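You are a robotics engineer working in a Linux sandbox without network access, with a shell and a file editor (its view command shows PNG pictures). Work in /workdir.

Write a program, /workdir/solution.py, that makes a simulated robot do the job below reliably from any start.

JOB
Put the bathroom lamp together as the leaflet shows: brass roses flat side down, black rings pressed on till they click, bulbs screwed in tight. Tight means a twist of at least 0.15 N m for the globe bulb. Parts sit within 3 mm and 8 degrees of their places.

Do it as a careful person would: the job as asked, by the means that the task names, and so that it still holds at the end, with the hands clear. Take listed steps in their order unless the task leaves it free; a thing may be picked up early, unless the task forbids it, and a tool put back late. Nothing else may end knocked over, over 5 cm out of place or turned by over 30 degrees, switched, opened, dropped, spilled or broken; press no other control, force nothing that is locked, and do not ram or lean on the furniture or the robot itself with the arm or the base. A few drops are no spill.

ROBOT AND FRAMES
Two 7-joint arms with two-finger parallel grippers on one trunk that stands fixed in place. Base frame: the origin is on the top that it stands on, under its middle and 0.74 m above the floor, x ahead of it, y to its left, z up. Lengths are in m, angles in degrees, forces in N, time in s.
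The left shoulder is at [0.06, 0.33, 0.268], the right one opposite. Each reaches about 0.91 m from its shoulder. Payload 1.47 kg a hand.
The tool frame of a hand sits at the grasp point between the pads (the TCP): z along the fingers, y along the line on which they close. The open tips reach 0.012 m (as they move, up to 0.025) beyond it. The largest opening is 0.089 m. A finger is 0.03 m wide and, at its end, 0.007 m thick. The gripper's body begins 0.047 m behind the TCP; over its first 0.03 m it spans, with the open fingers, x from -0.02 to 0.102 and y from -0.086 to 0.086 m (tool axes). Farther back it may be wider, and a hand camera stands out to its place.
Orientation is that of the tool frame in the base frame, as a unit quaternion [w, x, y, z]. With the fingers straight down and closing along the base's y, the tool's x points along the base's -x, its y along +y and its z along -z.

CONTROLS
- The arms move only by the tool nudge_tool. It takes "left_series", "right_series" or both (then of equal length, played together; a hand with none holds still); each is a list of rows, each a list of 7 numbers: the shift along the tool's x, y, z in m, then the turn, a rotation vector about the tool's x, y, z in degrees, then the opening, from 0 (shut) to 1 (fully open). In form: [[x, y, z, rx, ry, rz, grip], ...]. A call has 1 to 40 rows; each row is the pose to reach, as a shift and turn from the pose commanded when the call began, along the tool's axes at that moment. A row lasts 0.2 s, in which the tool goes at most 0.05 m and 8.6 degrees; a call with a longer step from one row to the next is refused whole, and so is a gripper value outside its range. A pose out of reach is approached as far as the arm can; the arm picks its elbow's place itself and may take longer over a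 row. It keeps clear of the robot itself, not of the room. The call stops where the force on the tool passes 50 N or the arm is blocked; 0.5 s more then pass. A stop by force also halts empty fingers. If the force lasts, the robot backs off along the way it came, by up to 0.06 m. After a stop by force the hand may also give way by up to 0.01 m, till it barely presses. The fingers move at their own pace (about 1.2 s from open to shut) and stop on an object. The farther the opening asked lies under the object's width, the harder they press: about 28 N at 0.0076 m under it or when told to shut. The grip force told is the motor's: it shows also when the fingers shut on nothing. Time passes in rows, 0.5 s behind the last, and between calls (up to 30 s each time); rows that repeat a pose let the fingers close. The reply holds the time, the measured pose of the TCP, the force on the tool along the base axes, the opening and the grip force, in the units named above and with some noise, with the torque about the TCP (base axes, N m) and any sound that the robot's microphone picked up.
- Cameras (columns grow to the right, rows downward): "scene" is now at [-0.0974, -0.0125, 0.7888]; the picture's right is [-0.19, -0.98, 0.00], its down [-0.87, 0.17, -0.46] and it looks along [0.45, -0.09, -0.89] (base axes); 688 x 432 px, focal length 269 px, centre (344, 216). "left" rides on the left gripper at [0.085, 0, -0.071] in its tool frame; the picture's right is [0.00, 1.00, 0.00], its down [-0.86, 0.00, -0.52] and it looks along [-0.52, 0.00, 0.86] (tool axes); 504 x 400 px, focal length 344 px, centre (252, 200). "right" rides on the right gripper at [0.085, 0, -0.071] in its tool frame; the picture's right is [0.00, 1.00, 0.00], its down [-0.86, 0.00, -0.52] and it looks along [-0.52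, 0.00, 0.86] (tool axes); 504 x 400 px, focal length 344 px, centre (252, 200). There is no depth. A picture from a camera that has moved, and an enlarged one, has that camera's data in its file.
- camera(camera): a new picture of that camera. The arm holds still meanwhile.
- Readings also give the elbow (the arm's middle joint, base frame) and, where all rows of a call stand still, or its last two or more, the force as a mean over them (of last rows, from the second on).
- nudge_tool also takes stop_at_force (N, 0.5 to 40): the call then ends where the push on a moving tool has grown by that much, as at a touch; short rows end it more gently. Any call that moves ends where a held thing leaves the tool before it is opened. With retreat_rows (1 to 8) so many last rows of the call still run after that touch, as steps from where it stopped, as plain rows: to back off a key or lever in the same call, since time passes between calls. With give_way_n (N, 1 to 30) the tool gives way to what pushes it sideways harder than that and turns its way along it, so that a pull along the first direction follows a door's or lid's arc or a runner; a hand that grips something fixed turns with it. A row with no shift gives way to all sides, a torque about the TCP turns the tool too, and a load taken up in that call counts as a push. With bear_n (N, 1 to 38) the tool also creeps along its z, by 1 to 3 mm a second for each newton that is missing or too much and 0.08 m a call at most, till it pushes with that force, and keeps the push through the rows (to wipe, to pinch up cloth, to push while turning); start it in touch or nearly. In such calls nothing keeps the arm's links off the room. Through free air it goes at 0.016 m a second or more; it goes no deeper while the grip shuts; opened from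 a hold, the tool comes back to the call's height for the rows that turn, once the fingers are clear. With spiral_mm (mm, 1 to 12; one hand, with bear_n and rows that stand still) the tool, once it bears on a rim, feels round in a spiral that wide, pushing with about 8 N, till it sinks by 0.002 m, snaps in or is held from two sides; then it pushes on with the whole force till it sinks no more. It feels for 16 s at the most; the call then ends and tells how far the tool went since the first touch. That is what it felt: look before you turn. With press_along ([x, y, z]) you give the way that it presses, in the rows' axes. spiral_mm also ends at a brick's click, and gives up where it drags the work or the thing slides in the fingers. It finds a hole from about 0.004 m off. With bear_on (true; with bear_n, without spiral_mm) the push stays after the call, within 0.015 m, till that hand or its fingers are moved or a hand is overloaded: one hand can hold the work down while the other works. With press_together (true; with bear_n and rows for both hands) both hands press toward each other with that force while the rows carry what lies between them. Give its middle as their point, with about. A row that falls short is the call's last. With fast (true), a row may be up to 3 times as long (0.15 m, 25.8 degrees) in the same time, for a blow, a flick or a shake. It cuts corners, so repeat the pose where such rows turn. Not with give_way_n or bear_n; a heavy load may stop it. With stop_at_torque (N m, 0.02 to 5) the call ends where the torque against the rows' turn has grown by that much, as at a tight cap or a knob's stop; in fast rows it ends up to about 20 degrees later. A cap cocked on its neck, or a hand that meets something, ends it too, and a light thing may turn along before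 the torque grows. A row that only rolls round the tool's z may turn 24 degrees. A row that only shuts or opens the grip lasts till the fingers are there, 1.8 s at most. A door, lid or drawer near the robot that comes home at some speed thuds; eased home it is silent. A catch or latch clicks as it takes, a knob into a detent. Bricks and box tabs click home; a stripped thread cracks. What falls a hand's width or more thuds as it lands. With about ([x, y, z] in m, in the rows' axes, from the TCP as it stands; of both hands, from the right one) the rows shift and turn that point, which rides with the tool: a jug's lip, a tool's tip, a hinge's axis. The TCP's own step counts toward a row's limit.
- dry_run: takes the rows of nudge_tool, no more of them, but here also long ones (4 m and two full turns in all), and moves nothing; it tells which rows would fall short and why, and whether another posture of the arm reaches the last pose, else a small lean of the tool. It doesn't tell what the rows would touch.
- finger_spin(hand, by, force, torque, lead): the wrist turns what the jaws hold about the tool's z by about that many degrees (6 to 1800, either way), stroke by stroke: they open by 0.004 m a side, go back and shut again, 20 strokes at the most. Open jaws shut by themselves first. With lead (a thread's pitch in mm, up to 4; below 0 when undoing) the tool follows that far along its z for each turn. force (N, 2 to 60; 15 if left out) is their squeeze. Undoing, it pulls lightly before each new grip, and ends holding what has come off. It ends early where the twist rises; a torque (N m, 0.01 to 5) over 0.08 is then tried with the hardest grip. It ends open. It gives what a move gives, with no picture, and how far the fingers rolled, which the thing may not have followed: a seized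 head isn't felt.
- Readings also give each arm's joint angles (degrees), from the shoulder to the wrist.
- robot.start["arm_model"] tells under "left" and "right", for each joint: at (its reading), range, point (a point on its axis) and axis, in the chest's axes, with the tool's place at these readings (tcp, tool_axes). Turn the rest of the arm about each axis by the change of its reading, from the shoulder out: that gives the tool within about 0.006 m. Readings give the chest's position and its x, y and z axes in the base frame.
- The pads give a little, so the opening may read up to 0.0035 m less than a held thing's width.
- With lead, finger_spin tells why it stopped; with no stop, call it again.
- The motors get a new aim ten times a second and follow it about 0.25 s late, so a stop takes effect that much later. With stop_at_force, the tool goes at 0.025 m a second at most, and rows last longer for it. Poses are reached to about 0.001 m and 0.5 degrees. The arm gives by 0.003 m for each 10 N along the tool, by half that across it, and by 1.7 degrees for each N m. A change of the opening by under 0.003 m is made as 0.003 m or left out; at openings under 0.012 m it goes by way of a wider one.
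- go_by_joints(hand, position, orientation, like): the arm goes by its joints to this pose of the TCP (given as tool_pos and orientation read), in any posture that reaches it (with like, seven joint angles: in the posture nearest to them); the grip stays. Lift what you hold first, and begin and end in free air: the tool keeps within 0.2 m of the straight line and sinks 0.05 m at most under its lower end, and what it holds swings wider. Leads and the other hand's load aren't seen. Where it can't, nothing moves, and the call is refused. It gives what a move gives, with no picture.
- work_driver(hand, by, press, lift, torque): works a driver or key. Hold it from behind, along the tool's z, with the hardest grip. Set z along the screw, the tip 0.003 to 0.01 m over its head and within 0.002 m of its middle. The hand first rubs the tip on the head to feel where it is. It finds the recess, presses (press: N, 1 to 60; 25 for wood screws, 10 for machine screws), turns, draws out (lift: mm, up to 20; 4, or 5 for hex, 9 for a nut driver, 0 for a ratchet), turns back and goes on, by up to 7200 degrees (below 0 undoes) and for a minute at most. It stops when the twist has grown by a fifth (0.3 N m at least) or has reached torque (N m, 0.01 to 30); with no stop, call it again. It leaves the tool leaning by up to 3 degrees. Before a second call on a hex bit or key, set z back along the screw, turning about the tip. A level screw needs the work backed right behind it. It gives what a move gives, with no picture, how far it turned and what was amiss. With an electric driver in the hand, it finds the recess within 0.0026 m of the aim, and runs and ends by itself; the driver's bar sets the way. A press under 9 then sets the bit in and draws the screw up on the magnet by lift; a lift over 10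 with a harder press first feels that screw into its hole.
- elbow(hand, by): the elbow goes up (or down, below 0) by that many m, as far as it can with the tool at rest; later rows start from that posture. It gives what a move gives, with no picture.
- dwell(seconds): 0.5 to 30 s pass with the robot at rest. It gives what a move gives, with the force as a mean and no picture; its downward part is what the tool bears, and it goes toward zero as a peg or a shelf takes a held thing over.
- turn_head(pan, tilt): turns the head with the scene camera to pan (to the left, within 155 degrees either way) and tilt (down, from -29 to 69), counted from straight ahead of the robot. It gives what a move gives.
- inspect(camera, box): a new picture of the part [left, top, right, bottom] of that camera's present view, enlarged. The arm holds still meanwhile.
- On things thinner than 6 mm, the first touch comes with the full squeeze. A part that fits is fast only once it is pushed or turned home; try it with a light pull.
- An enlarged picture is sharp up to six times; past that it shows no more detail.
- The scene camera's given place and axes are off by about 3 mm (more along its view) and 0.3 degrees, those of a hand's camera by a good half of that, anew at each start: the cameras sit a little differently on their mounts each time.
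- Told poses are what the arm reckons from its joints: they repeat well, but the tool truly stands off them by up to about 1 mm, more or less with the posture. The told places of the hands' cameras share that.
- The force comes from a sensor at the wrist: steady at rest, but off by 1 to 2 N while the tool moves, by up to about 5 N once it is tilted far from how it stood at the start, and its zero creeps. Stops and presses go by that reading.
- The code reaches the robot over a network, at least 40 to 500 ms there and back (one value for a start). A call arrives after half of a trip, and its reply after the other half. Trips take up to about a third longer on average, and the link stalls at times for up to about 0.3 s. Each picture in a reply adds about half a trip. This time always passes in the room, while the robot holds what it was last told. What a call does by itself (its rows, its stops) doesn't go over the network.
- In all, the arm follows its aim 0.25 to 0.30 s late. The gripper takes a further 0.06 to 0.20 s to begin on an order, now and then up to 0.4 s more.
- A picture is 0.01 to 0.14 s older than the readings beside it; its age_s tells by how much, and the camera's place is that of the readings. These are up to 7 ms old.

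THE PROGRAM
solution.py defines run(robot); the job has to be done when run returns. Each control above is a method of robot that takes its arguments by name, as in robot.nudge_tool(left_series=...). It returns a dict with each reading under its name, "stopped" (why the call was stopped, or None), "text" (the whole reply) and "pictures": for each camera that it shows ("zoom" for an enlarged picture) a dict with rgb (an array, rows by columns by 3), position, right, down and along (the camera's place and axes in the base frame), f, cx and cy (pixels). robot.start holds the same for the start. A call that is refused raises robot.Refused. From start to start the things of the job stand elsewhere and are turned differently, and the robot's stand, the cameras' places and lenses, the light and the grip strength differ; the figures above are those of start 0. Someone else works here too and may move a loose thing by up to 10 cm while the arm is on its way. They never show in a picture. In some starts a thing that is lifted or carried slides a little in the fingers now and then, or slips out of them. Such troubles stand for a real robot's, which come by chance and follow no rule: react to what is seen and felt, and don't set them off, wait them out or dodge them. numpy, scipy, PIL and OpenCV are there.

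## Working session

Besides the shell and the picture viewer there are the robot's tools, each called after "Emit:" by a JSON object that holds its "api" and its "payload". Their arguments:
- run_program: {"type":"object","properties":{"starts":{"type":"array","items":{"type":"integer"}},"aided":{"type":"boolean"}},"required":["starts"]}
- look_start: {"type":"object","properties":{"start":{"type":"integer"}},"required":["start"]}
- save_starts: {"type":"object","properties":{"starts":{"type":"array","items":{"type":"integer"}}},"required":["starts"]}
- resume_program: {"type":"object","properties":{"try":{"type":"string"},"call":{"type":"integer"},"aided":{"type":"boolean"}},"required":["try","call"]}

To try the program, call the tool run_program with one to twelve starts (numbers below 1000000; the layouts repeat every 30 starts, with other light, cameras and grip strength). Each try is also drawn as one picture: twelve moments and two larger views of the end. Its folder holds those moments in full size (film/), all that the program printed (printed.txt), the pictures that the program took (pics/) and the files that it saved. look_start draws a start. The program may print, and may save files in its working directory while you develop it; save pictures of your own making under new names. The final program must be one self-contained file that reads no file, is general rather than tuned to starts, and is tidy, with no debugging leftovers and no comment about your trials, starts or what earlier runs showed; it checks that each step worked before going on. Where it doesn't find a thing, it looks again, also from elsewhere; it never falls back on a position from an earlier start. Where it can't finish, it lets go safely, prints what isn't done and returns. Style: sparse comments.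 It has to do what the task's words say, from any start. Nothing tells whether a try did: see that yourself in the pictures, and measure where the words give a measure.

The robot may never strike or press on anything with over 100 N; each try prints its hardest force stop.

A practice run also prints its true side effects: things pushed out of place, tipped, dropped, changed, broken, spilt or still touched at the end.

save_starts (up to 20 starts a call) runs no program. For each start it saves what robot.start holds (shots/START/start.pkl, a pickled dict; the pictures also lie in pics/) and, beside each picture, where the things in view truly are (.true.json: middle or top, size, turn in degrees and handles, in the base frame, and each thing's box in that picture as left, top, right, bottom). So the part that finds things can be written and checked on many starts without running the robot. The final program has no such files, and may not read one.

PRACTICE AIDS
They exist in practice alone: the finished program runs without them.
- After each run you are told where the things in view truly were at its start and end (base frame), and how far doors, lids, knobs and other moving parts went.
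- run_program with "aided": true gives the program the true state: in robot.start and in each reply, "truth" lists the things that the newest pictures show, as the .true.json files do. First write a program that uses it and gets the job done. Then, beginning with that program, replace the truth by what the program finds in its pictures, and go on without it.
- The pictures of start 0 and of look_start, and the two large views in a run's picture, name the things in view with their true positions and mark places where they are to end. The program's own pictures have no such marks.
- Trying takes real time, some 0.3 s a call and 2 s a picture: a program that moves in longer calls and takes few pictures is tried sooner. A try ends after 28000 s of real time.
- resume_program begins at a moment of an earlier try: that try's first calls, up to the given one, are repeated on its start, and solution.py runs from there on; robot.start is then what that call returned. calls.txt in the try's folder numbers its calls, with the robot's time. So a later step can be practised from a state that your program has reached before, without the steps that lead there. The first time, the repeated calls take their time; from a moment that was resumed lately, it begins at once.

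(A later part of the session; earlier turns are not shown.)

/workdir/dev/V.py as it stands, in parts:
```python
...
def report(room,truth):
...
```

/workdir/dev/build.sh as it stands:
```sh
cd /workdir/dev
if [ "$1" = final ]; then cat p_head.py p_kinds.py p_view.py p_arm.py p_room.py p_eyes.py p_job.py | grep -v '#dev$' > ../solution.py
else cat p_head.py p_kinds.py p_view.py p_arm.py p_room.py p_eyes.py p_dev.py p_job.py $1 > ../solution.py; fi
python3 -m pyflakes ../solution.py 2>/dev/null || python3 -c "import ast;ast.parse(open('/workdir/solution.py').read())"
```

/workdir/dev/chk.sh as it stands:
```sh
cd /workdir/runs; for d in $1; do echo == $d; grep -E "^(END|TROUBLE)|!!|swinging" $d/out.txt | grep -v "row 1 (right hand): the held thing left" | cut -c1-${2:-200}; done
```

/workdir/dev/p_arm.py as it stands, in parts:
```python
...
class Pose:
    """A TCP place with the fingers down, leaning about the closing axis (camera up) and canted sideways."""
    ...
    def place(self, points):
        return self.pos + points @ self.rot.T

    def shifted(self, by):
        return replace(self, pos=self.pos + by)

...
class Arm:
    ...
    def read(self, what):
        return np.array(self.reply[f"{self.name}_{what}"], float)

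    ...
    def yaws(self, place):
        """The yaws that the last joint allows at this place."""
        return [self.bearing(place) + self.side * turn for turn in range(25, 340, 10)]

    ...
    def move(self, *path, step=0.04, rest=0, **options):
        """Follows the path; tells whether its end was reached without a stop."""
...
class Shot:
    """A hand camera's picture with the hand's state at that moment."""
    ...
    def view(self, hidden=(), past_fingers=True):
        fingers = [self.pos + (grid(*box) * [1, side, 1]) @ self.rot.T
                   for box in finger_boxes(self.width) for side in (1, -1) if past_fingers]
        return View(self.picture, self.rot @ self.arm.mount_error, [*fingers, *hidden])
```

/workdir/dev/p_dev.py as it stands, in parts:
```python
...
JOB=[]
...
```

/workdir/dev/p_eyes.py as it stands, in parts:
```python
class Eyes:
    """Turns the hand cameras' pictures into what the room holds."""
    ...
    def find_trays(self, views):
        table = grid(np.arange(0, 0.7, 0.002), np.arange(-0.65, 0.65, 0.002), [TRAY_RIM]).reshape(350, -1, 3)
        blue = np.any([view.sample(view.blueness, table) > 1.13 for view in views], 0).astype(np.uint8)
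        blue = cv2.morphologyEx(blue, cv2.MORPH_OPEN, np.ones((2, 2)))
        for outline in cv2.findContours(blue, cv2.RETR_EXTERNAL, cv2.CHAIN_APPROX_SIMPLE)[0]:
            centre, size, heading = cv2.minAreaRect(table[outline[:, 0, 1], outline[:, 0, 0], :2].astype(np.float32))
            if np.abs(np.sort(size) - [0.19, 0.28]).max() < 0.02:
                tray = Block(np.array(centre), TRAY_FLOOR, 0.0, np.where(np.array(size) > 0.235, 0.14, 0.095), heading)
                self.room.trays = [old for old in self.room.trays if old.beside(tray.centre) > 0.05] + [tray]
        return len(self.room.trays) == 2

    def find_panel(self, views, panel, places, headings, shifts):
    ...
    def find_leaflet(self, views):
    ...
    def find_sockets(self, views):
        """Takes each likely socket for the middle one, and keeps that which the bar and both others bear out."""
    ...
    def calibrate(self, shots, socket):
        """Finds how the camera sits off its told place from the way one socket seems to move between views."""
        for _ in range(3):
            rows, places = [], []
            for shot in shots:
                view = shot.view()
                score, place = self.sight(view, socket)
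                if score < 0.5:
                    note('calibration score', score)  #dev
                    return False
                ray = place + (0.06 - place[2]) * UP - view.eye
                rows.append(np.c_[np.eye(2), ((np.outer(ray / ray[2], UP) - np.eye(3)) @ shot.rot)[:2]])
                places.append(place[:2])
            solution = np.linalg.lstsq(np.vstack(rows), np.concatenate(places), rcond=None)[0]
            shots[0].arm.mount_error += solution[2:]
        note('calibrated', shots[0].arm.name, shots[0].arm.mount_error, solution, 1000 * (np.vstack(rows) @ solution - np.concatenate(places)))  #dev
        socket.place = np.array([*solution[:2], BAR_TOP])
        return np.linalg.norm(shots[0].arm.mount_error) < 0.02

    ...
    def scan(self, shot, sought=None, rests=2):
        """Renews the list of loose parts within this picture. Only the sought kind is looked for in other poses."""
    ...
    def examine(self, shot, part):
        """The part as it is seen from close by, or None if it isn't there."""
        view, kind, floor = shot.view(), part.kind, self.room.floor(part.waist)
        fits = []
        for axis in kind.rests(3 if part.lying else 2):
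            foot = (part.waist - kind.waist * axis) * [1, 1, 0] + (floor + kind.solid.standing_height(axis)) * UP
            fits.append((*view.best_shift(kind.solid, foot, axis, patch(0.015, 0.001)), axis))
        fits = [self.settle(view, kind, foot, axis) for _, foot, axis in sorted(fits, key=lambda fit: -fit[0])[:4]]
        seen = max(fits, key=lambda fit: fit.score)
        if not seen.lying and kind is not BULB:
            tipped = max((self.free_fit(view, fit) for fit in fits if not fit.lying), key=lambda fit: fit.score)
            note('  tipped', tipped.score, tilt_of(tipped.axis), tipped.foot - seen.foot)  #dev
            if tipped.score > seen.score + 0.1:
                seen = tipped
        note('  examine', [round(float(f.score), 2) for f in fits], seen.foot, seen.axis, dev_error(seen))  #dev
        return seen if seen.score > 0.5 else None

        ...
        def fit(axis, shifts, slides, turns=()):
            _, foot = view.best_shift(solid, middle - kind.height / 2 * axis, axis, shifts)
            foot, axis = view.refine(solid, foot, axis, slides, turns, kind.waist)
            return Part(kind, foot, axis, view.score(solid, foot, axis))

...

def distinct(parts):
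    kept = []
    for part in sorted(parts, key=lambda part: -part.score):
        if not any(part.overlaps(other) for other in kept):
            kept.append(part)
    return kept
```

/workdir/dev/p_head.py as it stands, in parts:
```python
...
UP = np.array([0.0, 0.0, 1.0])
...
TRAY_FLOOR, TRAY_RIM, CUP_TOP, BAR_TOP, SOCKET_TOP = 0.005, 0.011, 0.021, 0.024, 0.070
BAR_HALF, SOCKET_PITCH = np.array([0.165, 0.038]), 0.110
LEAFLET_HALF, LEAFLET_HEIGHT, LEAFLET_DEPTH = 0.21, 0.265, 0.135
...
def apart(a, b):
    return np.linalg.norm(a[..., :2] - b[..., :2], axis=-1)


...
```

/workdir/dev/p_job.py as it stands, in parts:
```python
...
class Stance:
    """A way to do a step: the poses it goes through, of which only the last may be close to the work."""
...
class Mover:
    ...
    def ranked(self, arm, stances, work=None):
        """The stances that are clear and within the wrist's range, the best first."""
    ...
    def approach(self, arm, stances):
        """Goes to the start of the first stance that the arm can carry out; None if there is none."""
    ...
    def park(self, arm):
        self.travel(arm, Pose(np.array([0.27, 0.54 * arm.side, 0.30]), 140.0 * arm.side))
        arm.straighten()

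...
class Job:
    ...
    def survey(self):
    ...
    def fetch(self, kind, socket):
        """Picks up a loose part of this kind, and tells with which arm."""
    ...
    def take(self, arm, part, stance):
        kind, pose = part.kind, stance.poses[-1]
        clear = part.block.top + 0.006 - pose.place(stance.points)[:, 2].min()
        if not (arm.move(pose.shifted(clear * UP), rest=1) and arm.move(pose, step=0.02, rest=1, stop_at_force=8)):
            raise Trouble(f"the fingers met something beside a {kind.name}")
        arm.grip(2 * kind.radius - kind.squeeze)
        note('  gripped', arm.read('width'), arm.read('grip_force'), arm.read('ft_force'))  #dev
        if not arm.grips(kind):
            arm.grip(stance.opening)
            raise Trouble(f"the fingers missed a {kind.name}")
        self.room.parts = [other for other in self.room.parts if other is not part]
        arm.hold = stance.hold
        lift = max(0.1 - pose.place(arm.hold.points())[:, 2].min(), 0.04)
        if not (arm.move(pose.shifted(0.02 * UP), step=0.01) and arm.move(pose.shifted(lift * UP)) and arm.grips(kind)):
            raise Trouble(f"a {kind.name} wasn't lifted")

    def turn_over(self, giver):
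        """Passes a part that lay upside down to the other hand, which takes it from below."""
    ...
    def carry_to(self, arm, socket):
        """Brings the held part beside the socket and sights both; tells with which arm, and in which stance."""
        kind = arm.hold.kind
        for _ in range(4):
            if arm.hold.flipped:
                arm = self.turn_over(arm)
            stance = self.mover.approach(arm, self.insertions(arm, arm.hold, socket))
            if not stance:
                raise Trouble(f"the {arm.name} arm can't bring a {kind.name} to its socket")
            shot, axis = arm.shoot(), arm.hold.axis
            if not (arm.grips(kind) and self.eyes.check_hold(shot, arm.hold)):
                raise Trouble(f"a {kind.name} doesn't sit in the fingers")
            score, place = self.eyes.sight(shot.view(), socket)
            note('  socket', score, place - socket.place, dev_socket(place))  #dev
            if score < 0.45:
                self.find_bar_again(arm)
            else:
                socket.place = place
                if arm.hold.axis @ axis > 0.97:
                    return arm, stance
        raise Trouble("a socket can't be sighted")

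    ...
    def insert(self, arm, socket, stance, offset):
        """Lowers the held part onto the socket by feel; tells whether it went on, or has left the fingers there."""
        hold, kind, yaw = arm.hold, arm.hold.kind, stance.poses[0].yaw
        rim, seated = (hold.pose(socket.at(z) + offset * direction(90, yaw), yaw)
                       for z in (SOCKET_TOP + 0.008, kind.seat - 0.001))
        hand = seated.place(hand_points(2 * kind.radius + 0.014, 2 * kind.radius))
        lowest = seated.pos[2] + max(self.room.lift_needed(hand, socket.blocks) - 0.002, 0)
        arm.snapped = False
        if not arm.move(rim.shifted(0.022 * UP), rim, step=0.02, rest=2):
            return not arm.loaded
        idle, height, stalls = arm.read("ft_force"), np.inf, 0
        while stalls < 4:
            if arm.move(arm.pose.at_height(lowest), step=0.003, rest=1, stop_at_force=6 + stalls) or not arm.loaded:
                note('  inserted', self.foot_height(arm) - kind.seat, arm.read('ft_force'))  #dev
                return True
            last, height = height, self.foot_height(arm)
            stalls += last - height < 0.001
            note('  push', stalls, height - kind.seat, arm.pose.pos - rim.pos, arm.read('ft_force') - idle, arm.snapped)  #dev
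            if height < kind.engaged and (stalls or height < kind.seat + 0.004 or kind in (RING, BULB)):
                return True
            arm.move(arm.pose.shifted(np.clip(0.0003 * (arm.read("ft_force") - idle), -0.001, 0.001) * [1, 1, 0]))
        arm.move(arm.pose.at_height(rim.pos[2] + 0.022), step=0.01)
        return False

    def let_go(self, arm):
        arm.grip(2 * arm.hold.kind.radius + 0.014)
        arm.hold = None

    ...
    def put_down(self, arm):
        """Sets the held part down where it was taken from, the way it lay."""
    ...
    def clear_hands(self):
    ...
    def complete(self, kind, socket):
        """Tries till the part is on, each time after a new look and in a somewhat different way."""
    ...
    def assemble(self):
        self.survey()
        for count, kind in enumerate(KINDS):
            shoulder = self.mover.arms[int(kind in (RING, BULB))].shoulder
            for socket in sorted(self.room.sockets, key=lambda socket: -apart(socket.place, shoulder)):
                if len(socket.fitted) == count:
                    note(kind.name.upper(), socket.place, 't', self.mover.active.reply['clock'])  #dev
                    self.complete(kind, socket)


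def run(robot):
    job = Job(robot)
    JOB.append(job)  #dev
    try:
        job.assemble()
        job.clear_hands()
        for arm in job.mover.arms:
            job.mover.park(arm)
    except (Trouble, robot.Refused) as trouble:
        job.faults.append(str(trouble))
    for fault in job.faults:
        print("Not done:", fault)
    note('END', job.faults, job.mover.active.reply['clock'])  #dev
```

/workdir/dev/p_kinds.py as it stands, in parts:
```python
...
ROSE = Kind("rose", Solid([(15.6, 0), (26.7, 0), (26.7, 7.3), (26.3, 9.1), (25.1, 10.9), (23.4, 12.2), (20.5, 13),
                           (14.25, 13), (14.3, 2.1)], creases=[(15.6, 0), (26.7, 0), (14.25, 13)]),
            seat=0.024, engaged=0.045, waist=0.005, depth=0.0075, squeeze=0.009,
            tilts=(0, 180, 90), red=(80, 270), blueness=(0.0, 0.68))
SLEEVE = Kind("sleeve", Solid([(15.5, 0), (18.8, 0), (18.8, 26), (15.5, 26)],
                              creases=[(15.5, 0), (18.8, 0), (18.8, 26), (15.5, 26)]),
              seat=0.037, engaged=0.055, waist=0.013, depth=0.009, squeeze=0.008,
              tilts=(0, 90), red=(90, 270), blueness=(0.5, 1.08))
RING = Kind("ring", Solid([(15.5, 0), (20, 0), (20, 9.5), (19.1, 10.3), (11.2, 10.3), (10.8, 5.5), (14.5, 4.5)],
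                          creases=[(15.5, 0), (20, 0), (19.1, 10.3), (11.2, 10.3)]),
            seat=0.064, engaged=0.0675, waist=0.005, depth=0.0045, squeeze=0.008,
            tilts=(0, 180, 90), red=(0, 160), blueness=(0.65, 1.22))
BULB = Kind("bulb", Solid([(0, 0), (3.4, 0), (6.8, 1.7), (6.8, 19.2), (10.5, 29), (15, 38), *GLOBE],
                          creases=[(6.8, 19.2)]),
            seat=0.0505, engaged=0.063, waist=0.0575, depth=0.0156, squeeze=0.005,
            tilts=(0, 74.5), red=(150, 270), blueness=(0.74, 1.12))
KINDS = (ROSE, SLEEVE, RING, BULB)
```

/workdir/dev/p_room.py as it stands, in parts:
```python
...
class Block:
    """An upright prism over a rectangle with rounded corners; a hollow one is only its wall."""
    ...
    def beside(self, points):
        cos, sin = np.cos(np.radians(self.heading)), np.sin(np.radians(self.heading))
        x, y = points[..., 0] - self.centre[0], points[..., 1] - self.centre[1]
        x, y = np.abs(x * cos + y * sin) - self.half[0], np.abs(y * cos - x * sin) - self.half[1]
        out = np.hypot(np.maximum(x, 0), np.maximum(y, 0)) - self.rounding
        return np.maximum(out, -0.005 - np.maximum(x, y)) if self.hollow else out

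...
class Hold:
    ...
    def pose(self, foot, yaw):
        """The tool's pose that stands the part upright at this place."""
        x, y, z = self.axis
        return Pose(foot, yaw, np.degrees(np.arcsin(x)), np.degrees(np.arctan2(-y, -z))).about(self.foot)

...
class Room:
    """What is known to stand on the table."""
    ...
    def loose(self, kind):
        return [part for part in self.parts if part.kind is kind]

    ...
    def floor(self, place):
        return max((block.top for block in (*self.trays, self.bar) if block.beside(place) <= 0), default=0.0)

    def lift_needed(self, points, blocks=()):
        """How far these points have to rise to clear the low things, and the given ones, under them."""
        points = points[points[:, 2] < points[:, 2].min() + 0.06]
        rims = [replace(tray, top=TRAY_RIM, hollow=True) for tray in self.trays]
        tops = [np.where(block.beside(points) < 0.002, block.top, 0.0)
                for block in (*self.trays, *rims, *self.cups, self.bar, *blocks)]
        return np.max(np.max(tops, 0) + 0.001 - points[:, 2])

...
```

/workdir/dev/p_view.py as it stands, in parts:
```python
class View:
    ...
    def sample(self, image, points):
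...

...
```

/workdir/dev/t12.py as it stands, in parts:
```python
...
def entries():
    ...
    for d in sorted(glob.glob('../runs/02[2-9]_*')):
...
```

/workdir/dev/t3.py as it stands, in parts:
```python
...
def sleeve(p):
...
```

```bash
cd /workdir/dev; cat > ed.py <<'EOF'
def sub(f,*pairs):
    s=open(f).read()
    for a,b in zip(pairs[::2],pairs[1::2]):
        assert s.count(a)==1,(f,s.count(a),a[:70])
        s=s.replace(a,b)
    open(f,'w').write(s)
EOF
python3 - <<'EOF'
from ed import sub
sub('p_kinds.py','blueness=(0.5, 1.08)','blueness=(0.55, 1.15)','blueness=(0.65, 1.22)','blueness=(0.65, 1.33)','blueness=(0.74, 1.12)','blueness=(0.74, 1.28)','blueness=(0.0, 0.68)','blueness=(0.0, 0.72)')
sub('p_eyes.py','''        blue = np.any([view.sample(view.blueness, table) > 1.13 for view in views], 0).astype(np.uint8)
        blue = cv2.morphologyEx(blue, cv2.MORPH_OPEN, np.ones((2, 2)))
        for outline in cv2.findContours(blue, cv2.RETR_EXTERNAL, cv2.CHAIN_APPROX_SIMPLE)[0]:
            centre, size, heading = cv2.minAreaRect(table[outline[:, 0, 1], outline[:, 0, 0], :2].astype(np.float32))
            if np.abs(np.sort(size) - [0.19, 0.28]).max() < 0.02:
                tray = Block(np.array(centre), TRAY_FLOOR, 0.0, np.where(np.array(size) > 0.235, 0.14, 0.095), heading)
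                self.room.trays = [old for old in self.room.trays if old.beside(tray.centre) > 0.05] + [tray]
        return len(self.room.trays) == 2
''','''        blueness = np.nan_to_num([view.sample(view.blueness, table) for view in views]).max(0)
        fits = []
        for least in (0.95, 1.04, 1.13, 1.25, 1.4):
            blue = cv2.morphologyEx((blueness > least).astype(np.uint8), cv2.MORPH_OPEN, np.ones((2, 2)))
            for outline in cv2.findContours(blue, cv2.RETR_EXTERNAL, cv2.CHAIN_APPROX_SIMPLE)[0]:
                centre, size, heading = cv2.minAreaRect(np.float32(table[outline[:, 0, 1], outline[:, 0, 0], :2]))
                half = np.where(np.array(size) > TRAY_HALF.sum(), *TRAY_HALF)
                fits.append((np.abs(size - 2 * half).max(), Block(np.array(centre), TRAY_FLOOR, 0.0, half, heading)))
        for misfit, tray in sorted(fits, key=lambda fit: -fit[0]):
            if misfit < 0.02:
                self.room.trays = [old for old in self.room.trays if old.beside(tray.centre) > 0.05] + [tray]
        return len(self.room.trays) == 2
''',
'''            if tipped.score > seen.score + 0.1:''','''            if tipped.score > seen.score + (0.04 if np.hypot(*tipped.axis[:2]) > 0.1 else 0.12):''',
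'''def distinct(parts):
    kept = []
    for part in sorted(parts, key=lambda part: -part.score):''','''def distinct(parts):
    """The best of all parts found at the same place. A rose goes first, as its glare can look like a sleeve."""
    kept = []
    for part in sorted(parts, key=lambda part: -part.score * (1.3 if part.kind is ROSE else 1)):''')
sub('p_head.py','BAR_HALF, SOCKET_PITCH = np.array([0.165, 0.038]), 0.110','TRAY_HALF, BAR_HALF, SOCKET_PITCH = np.array([0.14, 0.095]), np.array([0.165, 0.038]), 0.110')
sub('p_job.py','''max(self.room.lift_needed(hand, socket.blocks) - 0.002, 0)
        arm.snapped''','''max(self.room.lift_needed(hand, socket.blocks) - 0.002,
                                     self.room.lift_needed(hand) + 0.001, 0)
        arm.snapped''',
'''        if not (arm.move(pose.shifted(clear * UP), rest=1) and arm.move(pose, step=0.02, rest=1, stop_at_force=8)):''',
'''        descent = [pose.shifted(z * UP) for z in (0.004, 0.002, 0)]
        if not (arm.move(pose.shifted(clear * UP), rest=1) and arm.move(*descent, step=0.02, rest=1, stop_at_force=8)):''',
'''        for _ in range(3):
            seen = self.eyes.examine''','''        for _ in range(4):
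            seen = self.eyes.examine''')
EOF
cat > t14.py <<'EOF'
from V import *
import os,glob,pickle
class A: pass
def shot(e):
    a=A(); a.mount_error=e.get('delta',np.zeros(3)); return Shot(a,e['pic'],e['pos'],e['rot'],e['width'])
for d in sorted(glob.glob('../runs/02[2-4]_*')):
    L=list(entries(d.split('/')[-1]))
    S=[e for e in L if e['tag']=='survey']; dl={e['arm']:e['delta'] for e in L}
    for e in S: e['delta']=dl[e['arm']]
    room=Room(); eyes=Eyes(room); import builtins
    note=lambda *a:None; dev_report=lambda r:''
    views=[shot(e).view() for e in S]
    ok=eyes.find_leaflet(views),eyes.find_sockets(views),eyes.find_trays(views)
    truth={ (t['name'],tuple(t['centre'])):t for e in S for t in e['truth']}.values()
    terr=[min(apart(tr.centre,np.array(t['centre'])) for t in truth if 'tray' in t['name']) for tr in room.trays]
    for e in S: eyes.scan(shot(e))
    print(d[8:],all(ok),np.round(np.array(terr)*1000,1),report(room,list(truth)))
EOF
timeout 560 python3 t14.py
```

```text
leaflet 1.6831 [0.422, 0.08, 0.0] 0
sockets [4.98, 3.36, 3.36, 2.68, 2.6] 0.915 [0.3105, -0.0207, 0.024] 0.8654 [0.2483, 0.0692, 0.024] 0.8556 [0.1856, 0.1595, 0.024]Traceback (most recent call last):
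  File "/workdir/dev/t14.py", line 16, in <module>
    for e in S: eyes.scan(shot(e))
                ~~~~~~~~~^^^^^^^^^
  File "p_eyes", line 118, in scan
NameError: name 'dev_report' is not defined
```

```bash
cd /workdir/dev; sed -i 's/    note=lambda \*a:None; dev_report=lambda r:.*/    import V; V.note=lambda *a:None; V.dev_report=lambda r:""; V.dev_error=lambda p:""/' t14.py; timeout 560 python3 t14.py
```

```text
022_start18 True [3.6 3.3] rose 0.95 0.94 0.89 | sleeve 0.84 0.83 0.82 | ring 0.83 0.80 0.78 | bulb 0.95 0.95 0.94
022_start3 True [4.1 3.4] rose 0.90 0.88 0.85 | sleeve 0.85 0.78 0.76 | ring 0.86 0.83 0.82 FALSE0.45@[ 0.25 -0.2 ]/0 | bulb 0.78 0.75 0.73
023_start17 True [4.6 0.8] rose 0.92 0.87 0.87 | sleeve 0.89 0.87 0.83 | ring 0.87 0.85 0.78 | bulb 0.92 0.90 0.68
023_start22 True [5.4 2.8] rose 0.94 0.87 0.86 | sleeve 0.87 0.87 0.82 | ring 0.89 0.85 0.79 | bulb 0.92 0.90 0.84
023_start29 True [1.7 2.7] rose 0.95 0.91 0.91 | sleeve 0.82 0.79 0.77 | ring 0.84 0.83 0.80 | bulb 0.95 0.95 0.95
023_start6 True [2.2 5.3] rose 0.94 0.89 0.87 | sleeve 0.84 0.79 0.76 | ring 0.83 0.83 0.81 | bulb 0.76 0.76 0.76
024_start0 True [3.  3.3] rose 0.93 0.86 0.82 | sleeve 0.89 0.88 0.82 | ring 0.86 0.83 0.80 | bulb 0.92 0.92 0.70
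024_start1 True [2.2 3.3] rose 0.95 0.93 0.88 | sleeve 0.86 0.80 0.79 | ring 0.85 0.79 0.78 | bulb 0.95 0.94 0.94
024_start2 True [2.9 3.7] rose 0.92 0.90 0.89 | sleeve 0.85 0.82 0.79 | ring 0.81 0.79 0.78 | bulb 0.94 0.94 0.94
024_start4 True [6.  2.6] rose 0.89 0.84 0.72(d7) | sleeve 0.94 0.88 0.74 | ring 0.87 0.83 0.78 | bulb 0.84 0.73 0.71
024_start5 True [5.8 2. ] rose 0.87 0.86 0.86 | sleeve 0.90 0.86 0.82 | ring 0.86 0.83 0.81 | bulb 0.93 0.92 0.71
024_start7 True [2.9 4.1] rose 0.91 0.89 0.87 | sleeve 0.82 0.78 0.78 | ring 0.86 0.82 0.79 | bulb 0.95 0.95 0.93
```

```bash
cd /workdir/dev; python3 - <<'EOF'
from ed import sub
sub('p_job.py','''def run(robot):
    job = Job(robot)
    JOB.append(job)  #dev
    try:
        job.assemble()
        job.clear_hands()
        for arm in job.mover.arms:
            job.mover.park(arm)
    except (Trouble, robot.Refused) as trouble:
        job.faults.append(str(trouble))
''','''    def withdraw(self):
        self.clear_hands()
        if self.room.sockets and self.room.leaflet:
            self.mover.park(self.mover.active)


def run(robot):
    job = Job(robot)
    JOB.append(job)  #dev
    for step, title in ((job.assemble, "the lamp"), (job.withdraw, "drawing the hands back")):
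        try:
            step()
        except (Trouble, robot.Refused) as trouble:
            job.faults.append(f"{title}: {trouble}")
''','''                    self.complete(kind, socket)


    def withdraw''','''                    self.complete(kind, socket)

    def withdraw''')
EOF
sh build.sh
```

```text
(no output)
```

Emit:
{"api": "run_program", "payload": {"starts": [2,4,8,9,10,11], "aided": true}}

```text
start 2: the program ran to its end; ended at 693 s after 318 calls; force stops 0; side effects: none; picture: runs/025_start2/film.png
truly, at the start (base frame, m): lamp bar middle [0.326, 0.092, 0.035], turned -81.0 degrees; lamp rose middle [0.263, 0.387, 0.012], turned -94.0 degrees; fluted sleeve middle [0.269, 0.472, 0.018], turned -94.0 degrees; lamp rose middle [0.351, 0.381, 0.012], turned -94.0 degrees; fluted sleeve middle [0.357, 0.466, 0.018], turned -94.0 degrees; lamp rose middle [0.438, 0.375, 0.012], turned -94.0 degrees; fluted sleeve middle [0.444, 0.46, 0.018], turned -94.0 degrees; locking ring middle [0.237, -0.215, 0.01], turned -88.0 degrees; globe bulb middle [0.241, -0.3, 0.045], turned -88.0 degrees; locking ring middle [0.325, -0.211, 0.01], turned -88.0 degrees; globe bulb middle [0.329, -0.296, 0.045], turned -88.0 degrees; locking ring middle [0.413, -0.208, 0.01], turned -88.0 degrees; globe bulb middle [0.417, -0.293, 0.045], turned -88.0 degrees; bathroom lamp leaflet middle [0.552, 0.078, 0.133], turned -88.0 degrees; blue sleeve tray middle [0.353, 0.421, 0.006], turned -94.0 degrees; blue bulb tray middle [0.327, -0.256, 0.011], turned -88.0 degrees
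truly, at the end (base frame, m): lamp bar middle [0.326, 0.092, 0.035], turned -81.0 degrees; lamp rose middle [0.309, 0.2, 0.031], turned -108.0 degrees; fluted sleeve middle [0.309, 0.2, 0.05], turned -97.0 degrees; lamp rose middle [0.326, 0.092, 0.031], turned -127.0 degrees; fluted sleeve middle [0.326, 0.092, 0.05], turned -90.0 degrees; lamp rose middle [0.343, -0.016, 0.031], turned 173.0 degrees; fluted sleeve middle [0.343, -0.017, 0.05], turned -133.0 degrees; locking ring middle [0.342, -0.017, 0.069], turned -93.0 degrees; globe bulb middle [0.342, -0.017, 0.091], turned -8.0 degrees; locking ring middle [0.326, 0.092, 0.069], turned -98.0 degrees; globe bulb middle [0.326, 0.092, 0.091], turned -38.0 degrees; locking ring middle [0.309, 0.201, 0.069], turned -51.0 degrees; globe bulb middle [0.309, 0.201, 0.091], turned -29.0 degrees; blue sleeve tray middle [0.353, 0.421, 0.006], turned -94.0 degrees; blue bulb tray middle [0.327, -0.256, 0.011], turned -88.0 degrees

start 4: the program ran to its end; ended at 809 s after 310 calls; force stops 0; side effects: none; picture: runs/025_start4/film.png
truly, at the start (base frame, m): lamp bar middle [0.292, -0.083, 0.035], turned -111.0 degrees; lamp rose middle [0.199, 0.21, 0.012], turned -88.0 degrees; fluted sleeve middle [0.196, 0.295, 0.018], turned -88.0 degrees; lamp rose middle [0.287, 0.214, 0.012], turned -88.0 degrees; fluted sleeve middle [0.283, 0.298, 0.018], turned -88.0 degrees; lamp rose middle [0.375, 0.217, 0.012], turned -88.0 degrees; fluted sleeve middle [0.371, 0.302, 0.018], turned -88.0 degrees; locking ring middle [0.219, -0.366, 0.01], turned -91.0 degrees; globe bulb middle [0.217, -0.451, 0.045], turned -91.0 degrees; locking ring middle [0.307, -0.368, 0.01], turned -91.0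 degrees; globe bulb middle [0.305, -0.453, 0.045], turned -91.0 degrees; locking ring middle [0.395, -0.37, 0.01], turned -91.0 degrees; globe bulb middle [0.393, -0.455, 0.045], turned -91.0 degrees; bathroom lamp leaflet middle [0.506, -0.072, 0.133], turned -90.0 degrees; blue bulb tray middle [0.306, -0.413, 0.011], turned -91.0 degrees; blue sleeve tray middle [0.285, 0.253, 0.006], turned -88.0 degrees
truly, at the end (base frame, m): lamp bar middle [0.292, -0.083, 0.035], turned -111.0 degrees; lamp rose middle [0.331, 0.02, 0.031], turned -97.0 degrees; fluted sleeve middle [0.331, 0.02, 0.05], turned -102.0 degrees; lamp rose middle [0.292, -0.083, 0.031], turned -63.0 degrees; fluted sleeve middle [0.292, -0.083, 0.05], turned -80.0 degrees; lamp rose middle [0.253, -0.185, 0.031], turned 153.0 degrees; fluted sleeve middle [0.253, -0.185, 0.05], turned -122.0 degrees; locking ring middle [0.253, -0.185, 0.069], turned -92.0 degrees; globe bulb middle [0.253, -0.185, 0.091], turned -38.0 degrees; locking ring middle [0.292, -0.083, 0.069], turned -96.0 degrees; globe bulb middle [0.292, -0.083, 0.091], turned -57.0 degrees; locking ring middle [0.331, 0.02, 0.069], turned -92.0 degrees; globe bulb middle [0.331, 0.02, 0.091], turned -75.0 degrees; blue bulb tray middle [0.306, -0.413, 0.011], turned -91.0 degrees; blue sleeve tray middle [0.285, 0.253, 0.006], turned -88.0 degrees

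start 8: the program ran to its end; ended at 685 s after 291 calls; force stops 0; side effects: none; picture: runs/025_start8/film.png
truly, at the start (base frame, m): lamp bar middle [0.348, -0.003, 0.035], turned 33.0 degrees; lamp rose middle [0.3, 0.257, 0.012], turned -89.0 degrees; fluted sleeve middle [0.298, 0.342, 0.018], turned -89.0 degrees; lamp rose middle [0.388, 0.259, 0.012], turned -89.0 degrees; fluted sleeve middle [0.386, 0.344, 0.018], turned -89.0 degrees; lamp rose middle [0.476, 0.261, 0.012], turned -89.0 degrees; fluted sleeve middle [0.474, 0.346, 0.018], turned -89.0 degrees; locking ring middle [0.293, -0.301, 0.01], turned -89.0 degrees; globe bulb middle [0.294, -0.386, 0.045], turned -89.0 degrees; locking ring middle [0.381, -0.3, 0.01], turned -89.0 degrees; globe bulb middle [0.382, -0.385, 0.045], turned -89.0 degrees; locking ring middle [0.469, -0.299, 0.01], turned -89.0 degrees; globe bulb middle [0.47, -0.384, 0.045], turned -89.0 degrees; bathroom lamp leaflet middle [0.617, -0.02, 0.133], turned -90.0 degrees; blue sleeve tray middle [0.387, 0.299, 0.006], turned -89.0 degrees; blue bulb tray middle [0.382, -0.345, 0.011], turned -89.0 degrees
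truly, at the end (base frame, m): lamp bar middle [0.348, -0.002, 0.035], turned 33.0 degrees; lamp rose middle [0.255, -0.062, 0.031], turned -146.0 degrees; fluted sleeve middle [0.256, -0.062, 0.05], turned -105.0 degrees; lamp rose middle [0.348, -0.002, 0.031], turned -126.0 degrees; fluted sleeve middle [0.348, -0.003, 0.05], turned -101.0 degrees; lamp rose middle [0.441, 0.057, 0.031], turned -174.0 degrees; fluted sleeve middle [0.441, 0.057, 0.05], turned -77.0 degrees; locking ring middle [0.255, -0.062, 0.069], turned -82.0 degrees; globe bulb middle [0.255, -0.062, 0.091], turned -32.0 degrees; locking ring middle [0.348, -0.002, 0.069], turned -86.0 degrees; globe bulb middle [0.348, -0.002, 0.091], turned -40.0 degrees; locking ring middle [0.441, 0.057, 0.069], turned -69.0 degrees; globe bulb middle [0.441, 0.057, 0.091], turned -44.0 degrees; blue bulb tray middle [0.382, -0.345, 0.011], turned -89.0 degrees; blue sleeve tray middle [0.387, 0.299, 0.006], turned -89.0 degrees

start 9: the program ran to its end; ended at 770 s after 309 calls; force stops 0; side effects: none; picture: runs/025_start9/film.png
truly, at the start (base frame, m): lamp bar middle [0.253, 0.053, 0.035], turned -46.0 degrees; lamp rose middle [0.199, 0.339, 0.012], turned -93.0 degrees; fluted sleeve middle [0.203, 0.424, 0.018], turned -93.0 degrees; lamp rose middle [0.287, 0.335, 0.012], turned -93.0 degrees; fluted sleeve middle [0.291, 0.419, 0.018], turned -93.0 degrees; lamp rose middle [0.375, 0.33, 0.012], turned -93.0 degrees; fluted sleeve middle [0.379, 0.415, 0.018], turned -93.0 degrees; locking ring middle [0.219, -0.259, 0.01], turned -94.0 degrees; globe bulb middle [0.214, -0.344, 0.045], turned -94.0 degrees; locking ring middle [0.307, -0.265, 0.01],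 turned -94.0 degrees; globe bulb middle [0.302, -0.35, 0.045], turned -94.0 degrees; locking ring middle [0.395, -0.27, 0.01], turned -94.0 degrees; globe bulb middle [0.39, -0.355, 0.045], turned -94.0 degrees; bathroom lamp leaflet middle [0.513, 0.028, 0.133], turned -91.0 degrees; blue sleeve tray middle [0.289, 0.374, 0.006], turned -93.0 degrees; blue bulb tray middle [0.304, -0.31, 0.011], turned -94.0 degrees
truly, at the end (base frame, m): lamp bar middle [0.253, 0.052, 0.035], turned -46.0 degrees; lamp rose middle [0.176, 0.131, 0.031], turned -147.0 degrees; fluted sleeve middle [0.176, 0.131, 0.05], turned -116.0 degrees; lamp rose middle [0.253, 0.052, 0.031], turned -129.0 degrees; fluted sleeve middle [0.252, 0.053, 0.05], turned -98.0 degrees; lamp rose middle [0.33, -0.027, 0.031], turned 135.0 degrees; fluted sleeve middle [0.329, -0.027, 0.05], turned -101.0 degrees; locking ring middle [0.329, -0.027, 0.069], turned -79.0 degrees; globe bulb middle [0.329, -0.027, 0.091], turned -38.0 degrees; locking ring middle [0.253, 0.052, 0.069], turned -76.0 degrees; globe bulb middle [0.253, 0.052, 0.091], turned -33.0 degrees; locking ring middle [0.176, 0.132, 0.069], turned -68.0 degrees; globe bulb middle [0.176, 0.132, 0.091], turned -40.0 degrees; blue sleeve tray middle [0.289, 0.374, 0.006], turned -93.0 degrees; blue bulb tray middle [0.304, -0.31, 0.011], turned -94.0 degrees

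start 10: the program ran to its end; ended at 735 s after 293 calls; force stops 0; side effects: none; picture: runs/025_start10/film.png
truly, at the start (base frame, m): lamp bar middle [0.343, 0.023, 0.035], turned -146.0 degrees; lamp rose middle [0.315, 0.279, 0.012], turned -91.0 degrees; fluted sleeve middle [0.317, 0.364, 0.018], turned -91.0 degrees; lamp rose middle [0.403, 0.277, 0.012], turned -91.0 degrees; fluted sleeve middle [0.405, 0.362, 0.018], turned -91.0 degrees; lamp rose middle [0.491, 0.275, 0.012], turned -91.0 degrees; fluted sleeve middle [0.493, 0.36, 0.018], turned -91.0 degrees; locking ring middle [0.315, -0.299, 0.01], turned -92.0 degrees; globe bulb middle [0.312, -0.384, 0.045], turned -92.0 degrees; locking ring middle [0.403, -0.302, 0.01], turned -92.0 degrees; globe bulb middle [0.4, -0.387, 0.045], turned -92.0 degrees; locking ring middle [0.491, -0.306, 0.01], turned -92.0 degrees; globe bulb middle [0.488, -0.39, 0.045], turned -92.0 degrees; blue sleeve tray middle [0.404, 0.317, 0.006], turned -91.0 degrees; blue bulb tray middle [0.401, -0.347, 0.011], turned -92.0 degrees; bathroom lamp leaflet middle [0.619, -0.014, 0.133], turned -90.0 degrees
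truly, at the end (base frame, m): lamp bar middle [0.341, 0.023, 0.035], turned -146.0 degrees; lamp rose middle [0.251, -0.039, 0.031], turned -144.0 degrees; fluted sleeve middle [0.251, -0.039, 0.05], turned -112.0 degrees; lamp rose middle [0.341, 0.022, 0.031], turned -117.0 degrees; fluted sleeve middle [0.342, 0.023, 0.05], turned -105.0 degrees; lamp rose middle [0.433, 0.084, 0.031], turned -168.0 degrees; fluted sleeve middle [0.433, 0.084, 0.05], turned -79.0 degrees; locking ring middle [0.25, -0.039, 0.069], turned -88.0 degrees; globe bulb middle [0.25, -0.039, 0.091], turned -34.0 degrees; locking ring middle [0.341, 0.023, 0.069], turned -82.0 degrees; globe bulb middle [0.341, 0.023, 0.091], turned -20.0 degrees; locking ring middle [0.433, 0.084, 0.069], turned -88.0 degrees; globe bulb middle [0.433, 0.084, 0.091], turned -47.0 degrees; blue bulb tray middle [0.401, -0.347, 0.011], turned -92.0 degrees; blue sleeve tray middle [0.404, 0.317, 0.006], turned -91.0 degrees

start 11: the program ran to its end; ended at 686 s after 289 calls; force stops 0; side effects: none; picture: runs/025_start11/film.png
truly, at the start (base frame, m): lamp bar middle [0.377, -0.093, 0.035], turned -106.0 degrees; lamp rose middle [0.32, 0.222, 0.012], turned -83.0 degrees; fluted sleeve middle [0.309, 0.307, 0.018], turned -83.0 degrees; lamp rose middle [0.407, 0.233, 0.012], turned -83.0 degrees; fluted sleeve middle [0.396, 0.318, 0.018], turned -83.0 degrees; lamp rose middle [0.494, 0.244, 0.012], turned -83.0 degrees; fluted sleeve middle [0.483, 0.329, 0.018], turned -83.0 degrees; locking ring middle [0.284, -0.349, 0.01], turned -88.0 degrees; globe bulb middle [0.286, -0.434, 0.045], turned -88.0 degrees; locking ring middle [0.372, -0.346, 0.01],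 turned -88.0 degrees; globe bulb middle [0.374, -0.431, 0.045], turned -88.0 degrees; locking ring middle [0.46, -0.344, 0.01], turned -88.0 degrees; globe bulb middle [0.462, -0.429, 0.045], turned -88.0 degrees; blue bulb tray middle [0.373, -0.391, 0.011], turned -88.0 degrees; blue sleeve tray middle [0.402, 0.273, 0.006], turned -83.0 degrees; bathroom lamp leaflet middle [0.617, -0.07, 0.133], turned -90.0 degrees
truly, at the end (base frame, m): lamp bar middle [0.377, -0.092, 0.035], turned -106.0 degrees; lamp rose middle [0.408, 0.013, 0.031], turned -84.0 degrees; fluted sleeve middle [0.408, 0.013, 0.05], turned -80.0 degrees; lamp rose middle [0.377, -0.092, 0.031], turned -60.0 degrees; fluted sleeve middle [0.376, -0.092, 0.05], turned -84.0 degrees; lamp rose middle [0.347, -0.198, 0.031], turned -165.0 degrees; fluted sleeve middle [0.346, -0.198, 0.05], turned -105.0 degrees; locking ring middle [0.346, -0.198, 0.069], turned -99.0 degrees; globe bulb middle [0.346, -0.198, 0.091], turned -29.0 degrees; locking ring middle [0.377, -0.092, 0.069], turned -88.0 degrees; globe bulb middle [0.377, -0.092, 0.091], turned -44.0 degrees; locking ring middle [0.408, 0.013, 0.069], turned -61.0 degrees; globe bulb middle [0.408, 0.013, 0.091], turned -48.0 degrees; blue bulb tray middle [0.373, -0.391, 0.011], turned -88.0 degrees; blue sleeve tray middle [0.402, 0.273, 0.006], turned -83.0 degrees
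```

```bash
cd /workdir/dev; sh chk.sh '025_*' 260
```

```text
== 025_start10
END [] 734.9
== 025_start11
END [] 685.9
== 025_start2
  !! [37.8, 33.5, 32.9, 97.0, -21.3, 56.5, -31.2] []
END [] 692.7
== 025_start4
TROUBLE the fingers met something beside a rose t 155.3 [0.1961, 0.2138, 0.039]
END [] 808.5
== 025_start8
END [] 685.1
== 025_start9
END [] 769.8
```

```bash
cd /workdir/runs; grep -n -B9 -A16 "TROUBLE" 025_start4/out.txt | cut -c1-230; grep -n -B4 -A6 '!! \[37.8' 025_start2/out.txt | cut -c1-200
```

```text
42-  socket 0.7686 [-0.0002, -0.0001, 0.0] ERR [0.2, -0.5]
43-  inserted -0.0003 [-0.4, -0.1, -0.5]
44-  [d014 look_at]
45-  on socket 0.8667 [-0.0002, -0.0003, -0.0003] 0.0 ERR [0.0, -0.8, -0.8] tilt 0/0
46-ROSE [0.3319, 0.0209, 0.024] t 144.7
47- stance left cost 5.0528 angles [124.0, -15.0, 0.0] turn 165 wrist 0.1681 open 0.0694 via 0 z 0.1213 t 146.7
48-  [d015 aim_at]
49-  tipped 0.8521 0.2129 [0.0002, -0.0002, 0.0005]
50-  examine [0.86, 0.71] [0.1991, 0.2097, 0.005] [0.0, 0.0, 1.0] ERR [0.1, -0.3, -0.5] tilt 0/0
51:TROUBLE the fingers met something beside a rose t 155.3 [0.1961, 0.2138, 0.039]
52- stance left cost 0.0524 angles [105.0, 20.0, 0.0] turn 132 wrist 0.3172 open 0.0888 via 0 z 0.3542 t 157.7
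53-  [d016 look_down_on]
54-scan rose 0.95@0.253,0.217 | sleeve 0.94@0.196,0.295 0.88@0.284,0.298 0.83@0.372,0.302 | ring 0.88@0.395,-0.369 0.84@0.307,-0.367 0.79@0.219,-0.365 | bulb 0.85@0.393,-0.454 0.73@0.305,-0.451 0.71@0.218,-0.449
55- stance left cost 2.5557 angles [105.0, 0.0, 0.0] turn 135 wrist 0.148 open 0.0694 via 0 z 0.118 t 161.7
56-  [d017 aim_at]
57-  tipped 0.8834 0.5882 [0.0002, -0.0004, 0.0006]
58-  examine [0.89, 0.74] [0.2526, 0.216, 0.005] [0.0, 0.0, 1.0] ERR [0.6, -0.0, -0.5] tilt 0/0
59-  gripped 0.054 22.6 [-0.2, -0.1, 0.3]
60- stance left cost 0.046 angles [96.0, -0.0, -0.0] turn 145 wrist 0.3366 open 0.0444 via 0 z 0.123 t 178.9
61-  [d018 carry_to]
62-  hold 0.8162 [-0.0, -0.0, -0.0005] free 0.8138 [-0.0003, -0.0001, -0.0002] 0.8312 ERR [-0.4, -1.1, 0.8] tilt 0/0
63-  socket 0.7767 [-0.0005, -0.0018, 0.0] ERR [-0.1, -0.5]
64-  inserted 0.0014 [-0.1, 0.1, -0.4]
65-  [d019 look_at]
66-  on socket 0.8788 [0.0002, -0.0004, 0.0004] 0.0 ERR [0.5, -1.3, -0.1] tilt 0/0
67-SLEEVE [0.253, -0.1863, 0.024] t 193.6
123-  press 5.5 [0.0007, 0.0008, 0.0007] False
124-  press 10.8 [0.001, 0.001, 0.0006] False
125-  press 15.3 [0.0012, 0.001, 0.0005] False
126-  press 15.8 [0.0017, 0.0024, -0.0006] True
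127:  !! [37.8, 33.5, 32.9, 97.0, -21.3, 56.5, -31.2] []
128-  [d031 look_at]
129-  on socket 0.8615 [-0.0005, 0.0008, 0.0002] 0.0 ERR [-0.7, 0.5, 0.3] tilt 0/0
130-RING [0.3244, 0.0916, 0.024] t 272.4
131- stance right cost 1.3604 angles [-71.0, 0.0, 0.0] turn 95 wrist 0.2146 open 0.056 via 0 z 0.1199 t 273.6
132-  [d032 aim_at]
133-  tipped 0.8712 1.3171 [-0.0006, 0.0014, 0.0031]
```

```bash
cd /workdir/dev; cat > exp_a.py <<'EOF'


def provoke(job, kind, socket, spot, mode):
    room = job.room
    arm = job.fetch(kind, socket)
    h = arm.hold
    if mode == 'flip':
        h.foot, h.axis = h.foot + kind.height * h.axis, -h.axis
        real = job.eyes.check_hold; job.eyes.check_hold = lambda *a: True
        try: arm = job.turn_over(arm)
        finally: job.eyes.check_hold = real
        job.spot = np.array([*spot, room.floor(np.array([*spot, 0])) + kind.waist])
        job.put_down(arm)
    else:
        lean, z = mode
        place = np.array([*spot, z])
        st = [Stance(0, [Pose(place + 0.08 * UP, yaw, lean), Pose(place, yaw, lean)], arm.opening, job.mover.outline(arm)) for yaw in arm.yaws(place)]
        st = job.mover.approach(arm, job.mover.ranked(arm, st))
        arm.move(st.poses[-1], rest=2); job.let_go(arm)
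    job.clear_hands()


def experiment(robot, plan):
    job = Job(robot); JOB.append(job); job.survey()
    room = job.room; socket = room.sockets[1]
    homes = [p.waist for p in room.parts]
    for kind, spot, mode in plan:
        room.__dict__.pop('loose', None); job.__dict__.pop('enough', None)
        note(kind.name.upper(), 'PROVOKE', mode)
        if mode:
            try: provoke(job, kind, socket, spot, mode)
            except (Trouble, robot.Refused) as t: note('TROUBLE in provoke', t); break
            room.loose = lambda k: [p for p in room.parts if p.kind is k and (p.axis[2] < .9 or all(apart(p.waist, h) > .01 for h in homes))]
            job.enough = lambda k: bool(room.loose(k))
            note(kind.name.upper(), 'RECOVER', job.mover.active.reply['clock'])
        job.complete(kind, socket)
        if job.faults: break
    job.withdraw()
    note('END', job.faults, job.mover.active.reply['clock'])
EOF
cat exp_a.py > exp_1.py; cat >> exp_1.py <<'EOF'


def run(robot):
    experiment(robot, [(ROSE, (0.25, 0.14), 'flip'), (SLEEVE, (0.25, 0.14), (60, 0.06)), (RING, (0.25, -0.16), 'flip'), (BULB, (0.25, -0.16), (40, 0.08))])
EOF
sh build.sh exp_1.py
```

```text
(no output)
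```

Emit:
{"api": "run_program", "payload": {"starts": [17], "aided": true}}

```text
start 17: the program ran to its end; ended at 589 s after 310 calls; force stops 0; side effects: none; picture: runs/026_start17/film.png
truly, at the start (base frame, m): lamp bar middle [0.39, -0.04, 0.035], turned -81.0 degrees; lamp rose middle [0.293, 0.285, 0.012], turned -93.0 degrees; fluted sleeve middle [0.297, 0.37, 0.018], turned -93.0 degrees; lamp rose middle [0.381, 0.281, 0.012], turned -93.0 degrees; fluted sleeve middle [0.385, 0.366, 0.018], turned -93.0 degrees; lamp rose middle [0.469, 0.277, 0.012], turned -93.0 degrees; fluted sleeve middle [0.473, 0.362, 0.018], turned -93.0 degrees; locking ring middle [0.309, -0.318, 0.01], turned -89.0 degrees; globe bulb middle [0.311, -0.403, 0.045], turned -89.0 degrees; locking ring middle [0.397, -0.316, 0.01], turned -89.0 degrees; globe bulb middle [0.399, -0.401, 0.045], turned -89.0 degrees; locking ring middle [0.485, -0.314, 0.01], turned -89.0 degrees; globe bulb middle [0.487, -0.399, 0.045], turned -89.0 degrees; bathroom lamp leaflet middle [0.61, -0.02, 0.133], turned -92.0 degrees; blue bulb tray middle [0.398, -0.361, 0.011], turned -89.0 degrees; blue sleeve tray middle [0.383, 0.321, 0.006], turned -93.0 degrees
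truly, at the end (base frame, m): lamp bar middle [0.39, -0.04, 0.035], turned -81.0 degrees; lamp rose middle [0.293, 0.285, 0.012], turned -93.0 degrees; fluted sleeve middle [0.297, 0.37, 0.018], turned -93.0 degrees; lamp rose middle [0.381, 0.281, 0.012], turned -93.0 degrees; fluted sleeve middle [0.385, 0.366, 0.018], turned -93.0 degrees; lamp rose middle [0.391, -0.04, 0.031], turned 113.0 degrees; fluted sleeve middle [0.391, -0.04, 0.05], turned 107.0 degrees; locking ring middle [0.309, -0.318, 0.01], turned -89.0 degrees; globe bulb middle [0.311, -0.403, 0.045], turned -89.0 degrees; locking ring middle [0.397, -0.316, 0.01], turned -89.0 degrees; globe bulb middle [0.39, -0.04, 0.091], turned 33.0 degrees; locking ring middle [0.39, -0.04, 0.069], turned -74.0 degrees; globe bulb middle [0.487, -0.399, 0.045], turned -89.0 degrees; blue bulb tray middle [0.398, -0.361, 0.011], turned -89.0 degrees; blue sleeve tray middle [0.383, 0.321, 0.006], turned -93.0 degrees
```

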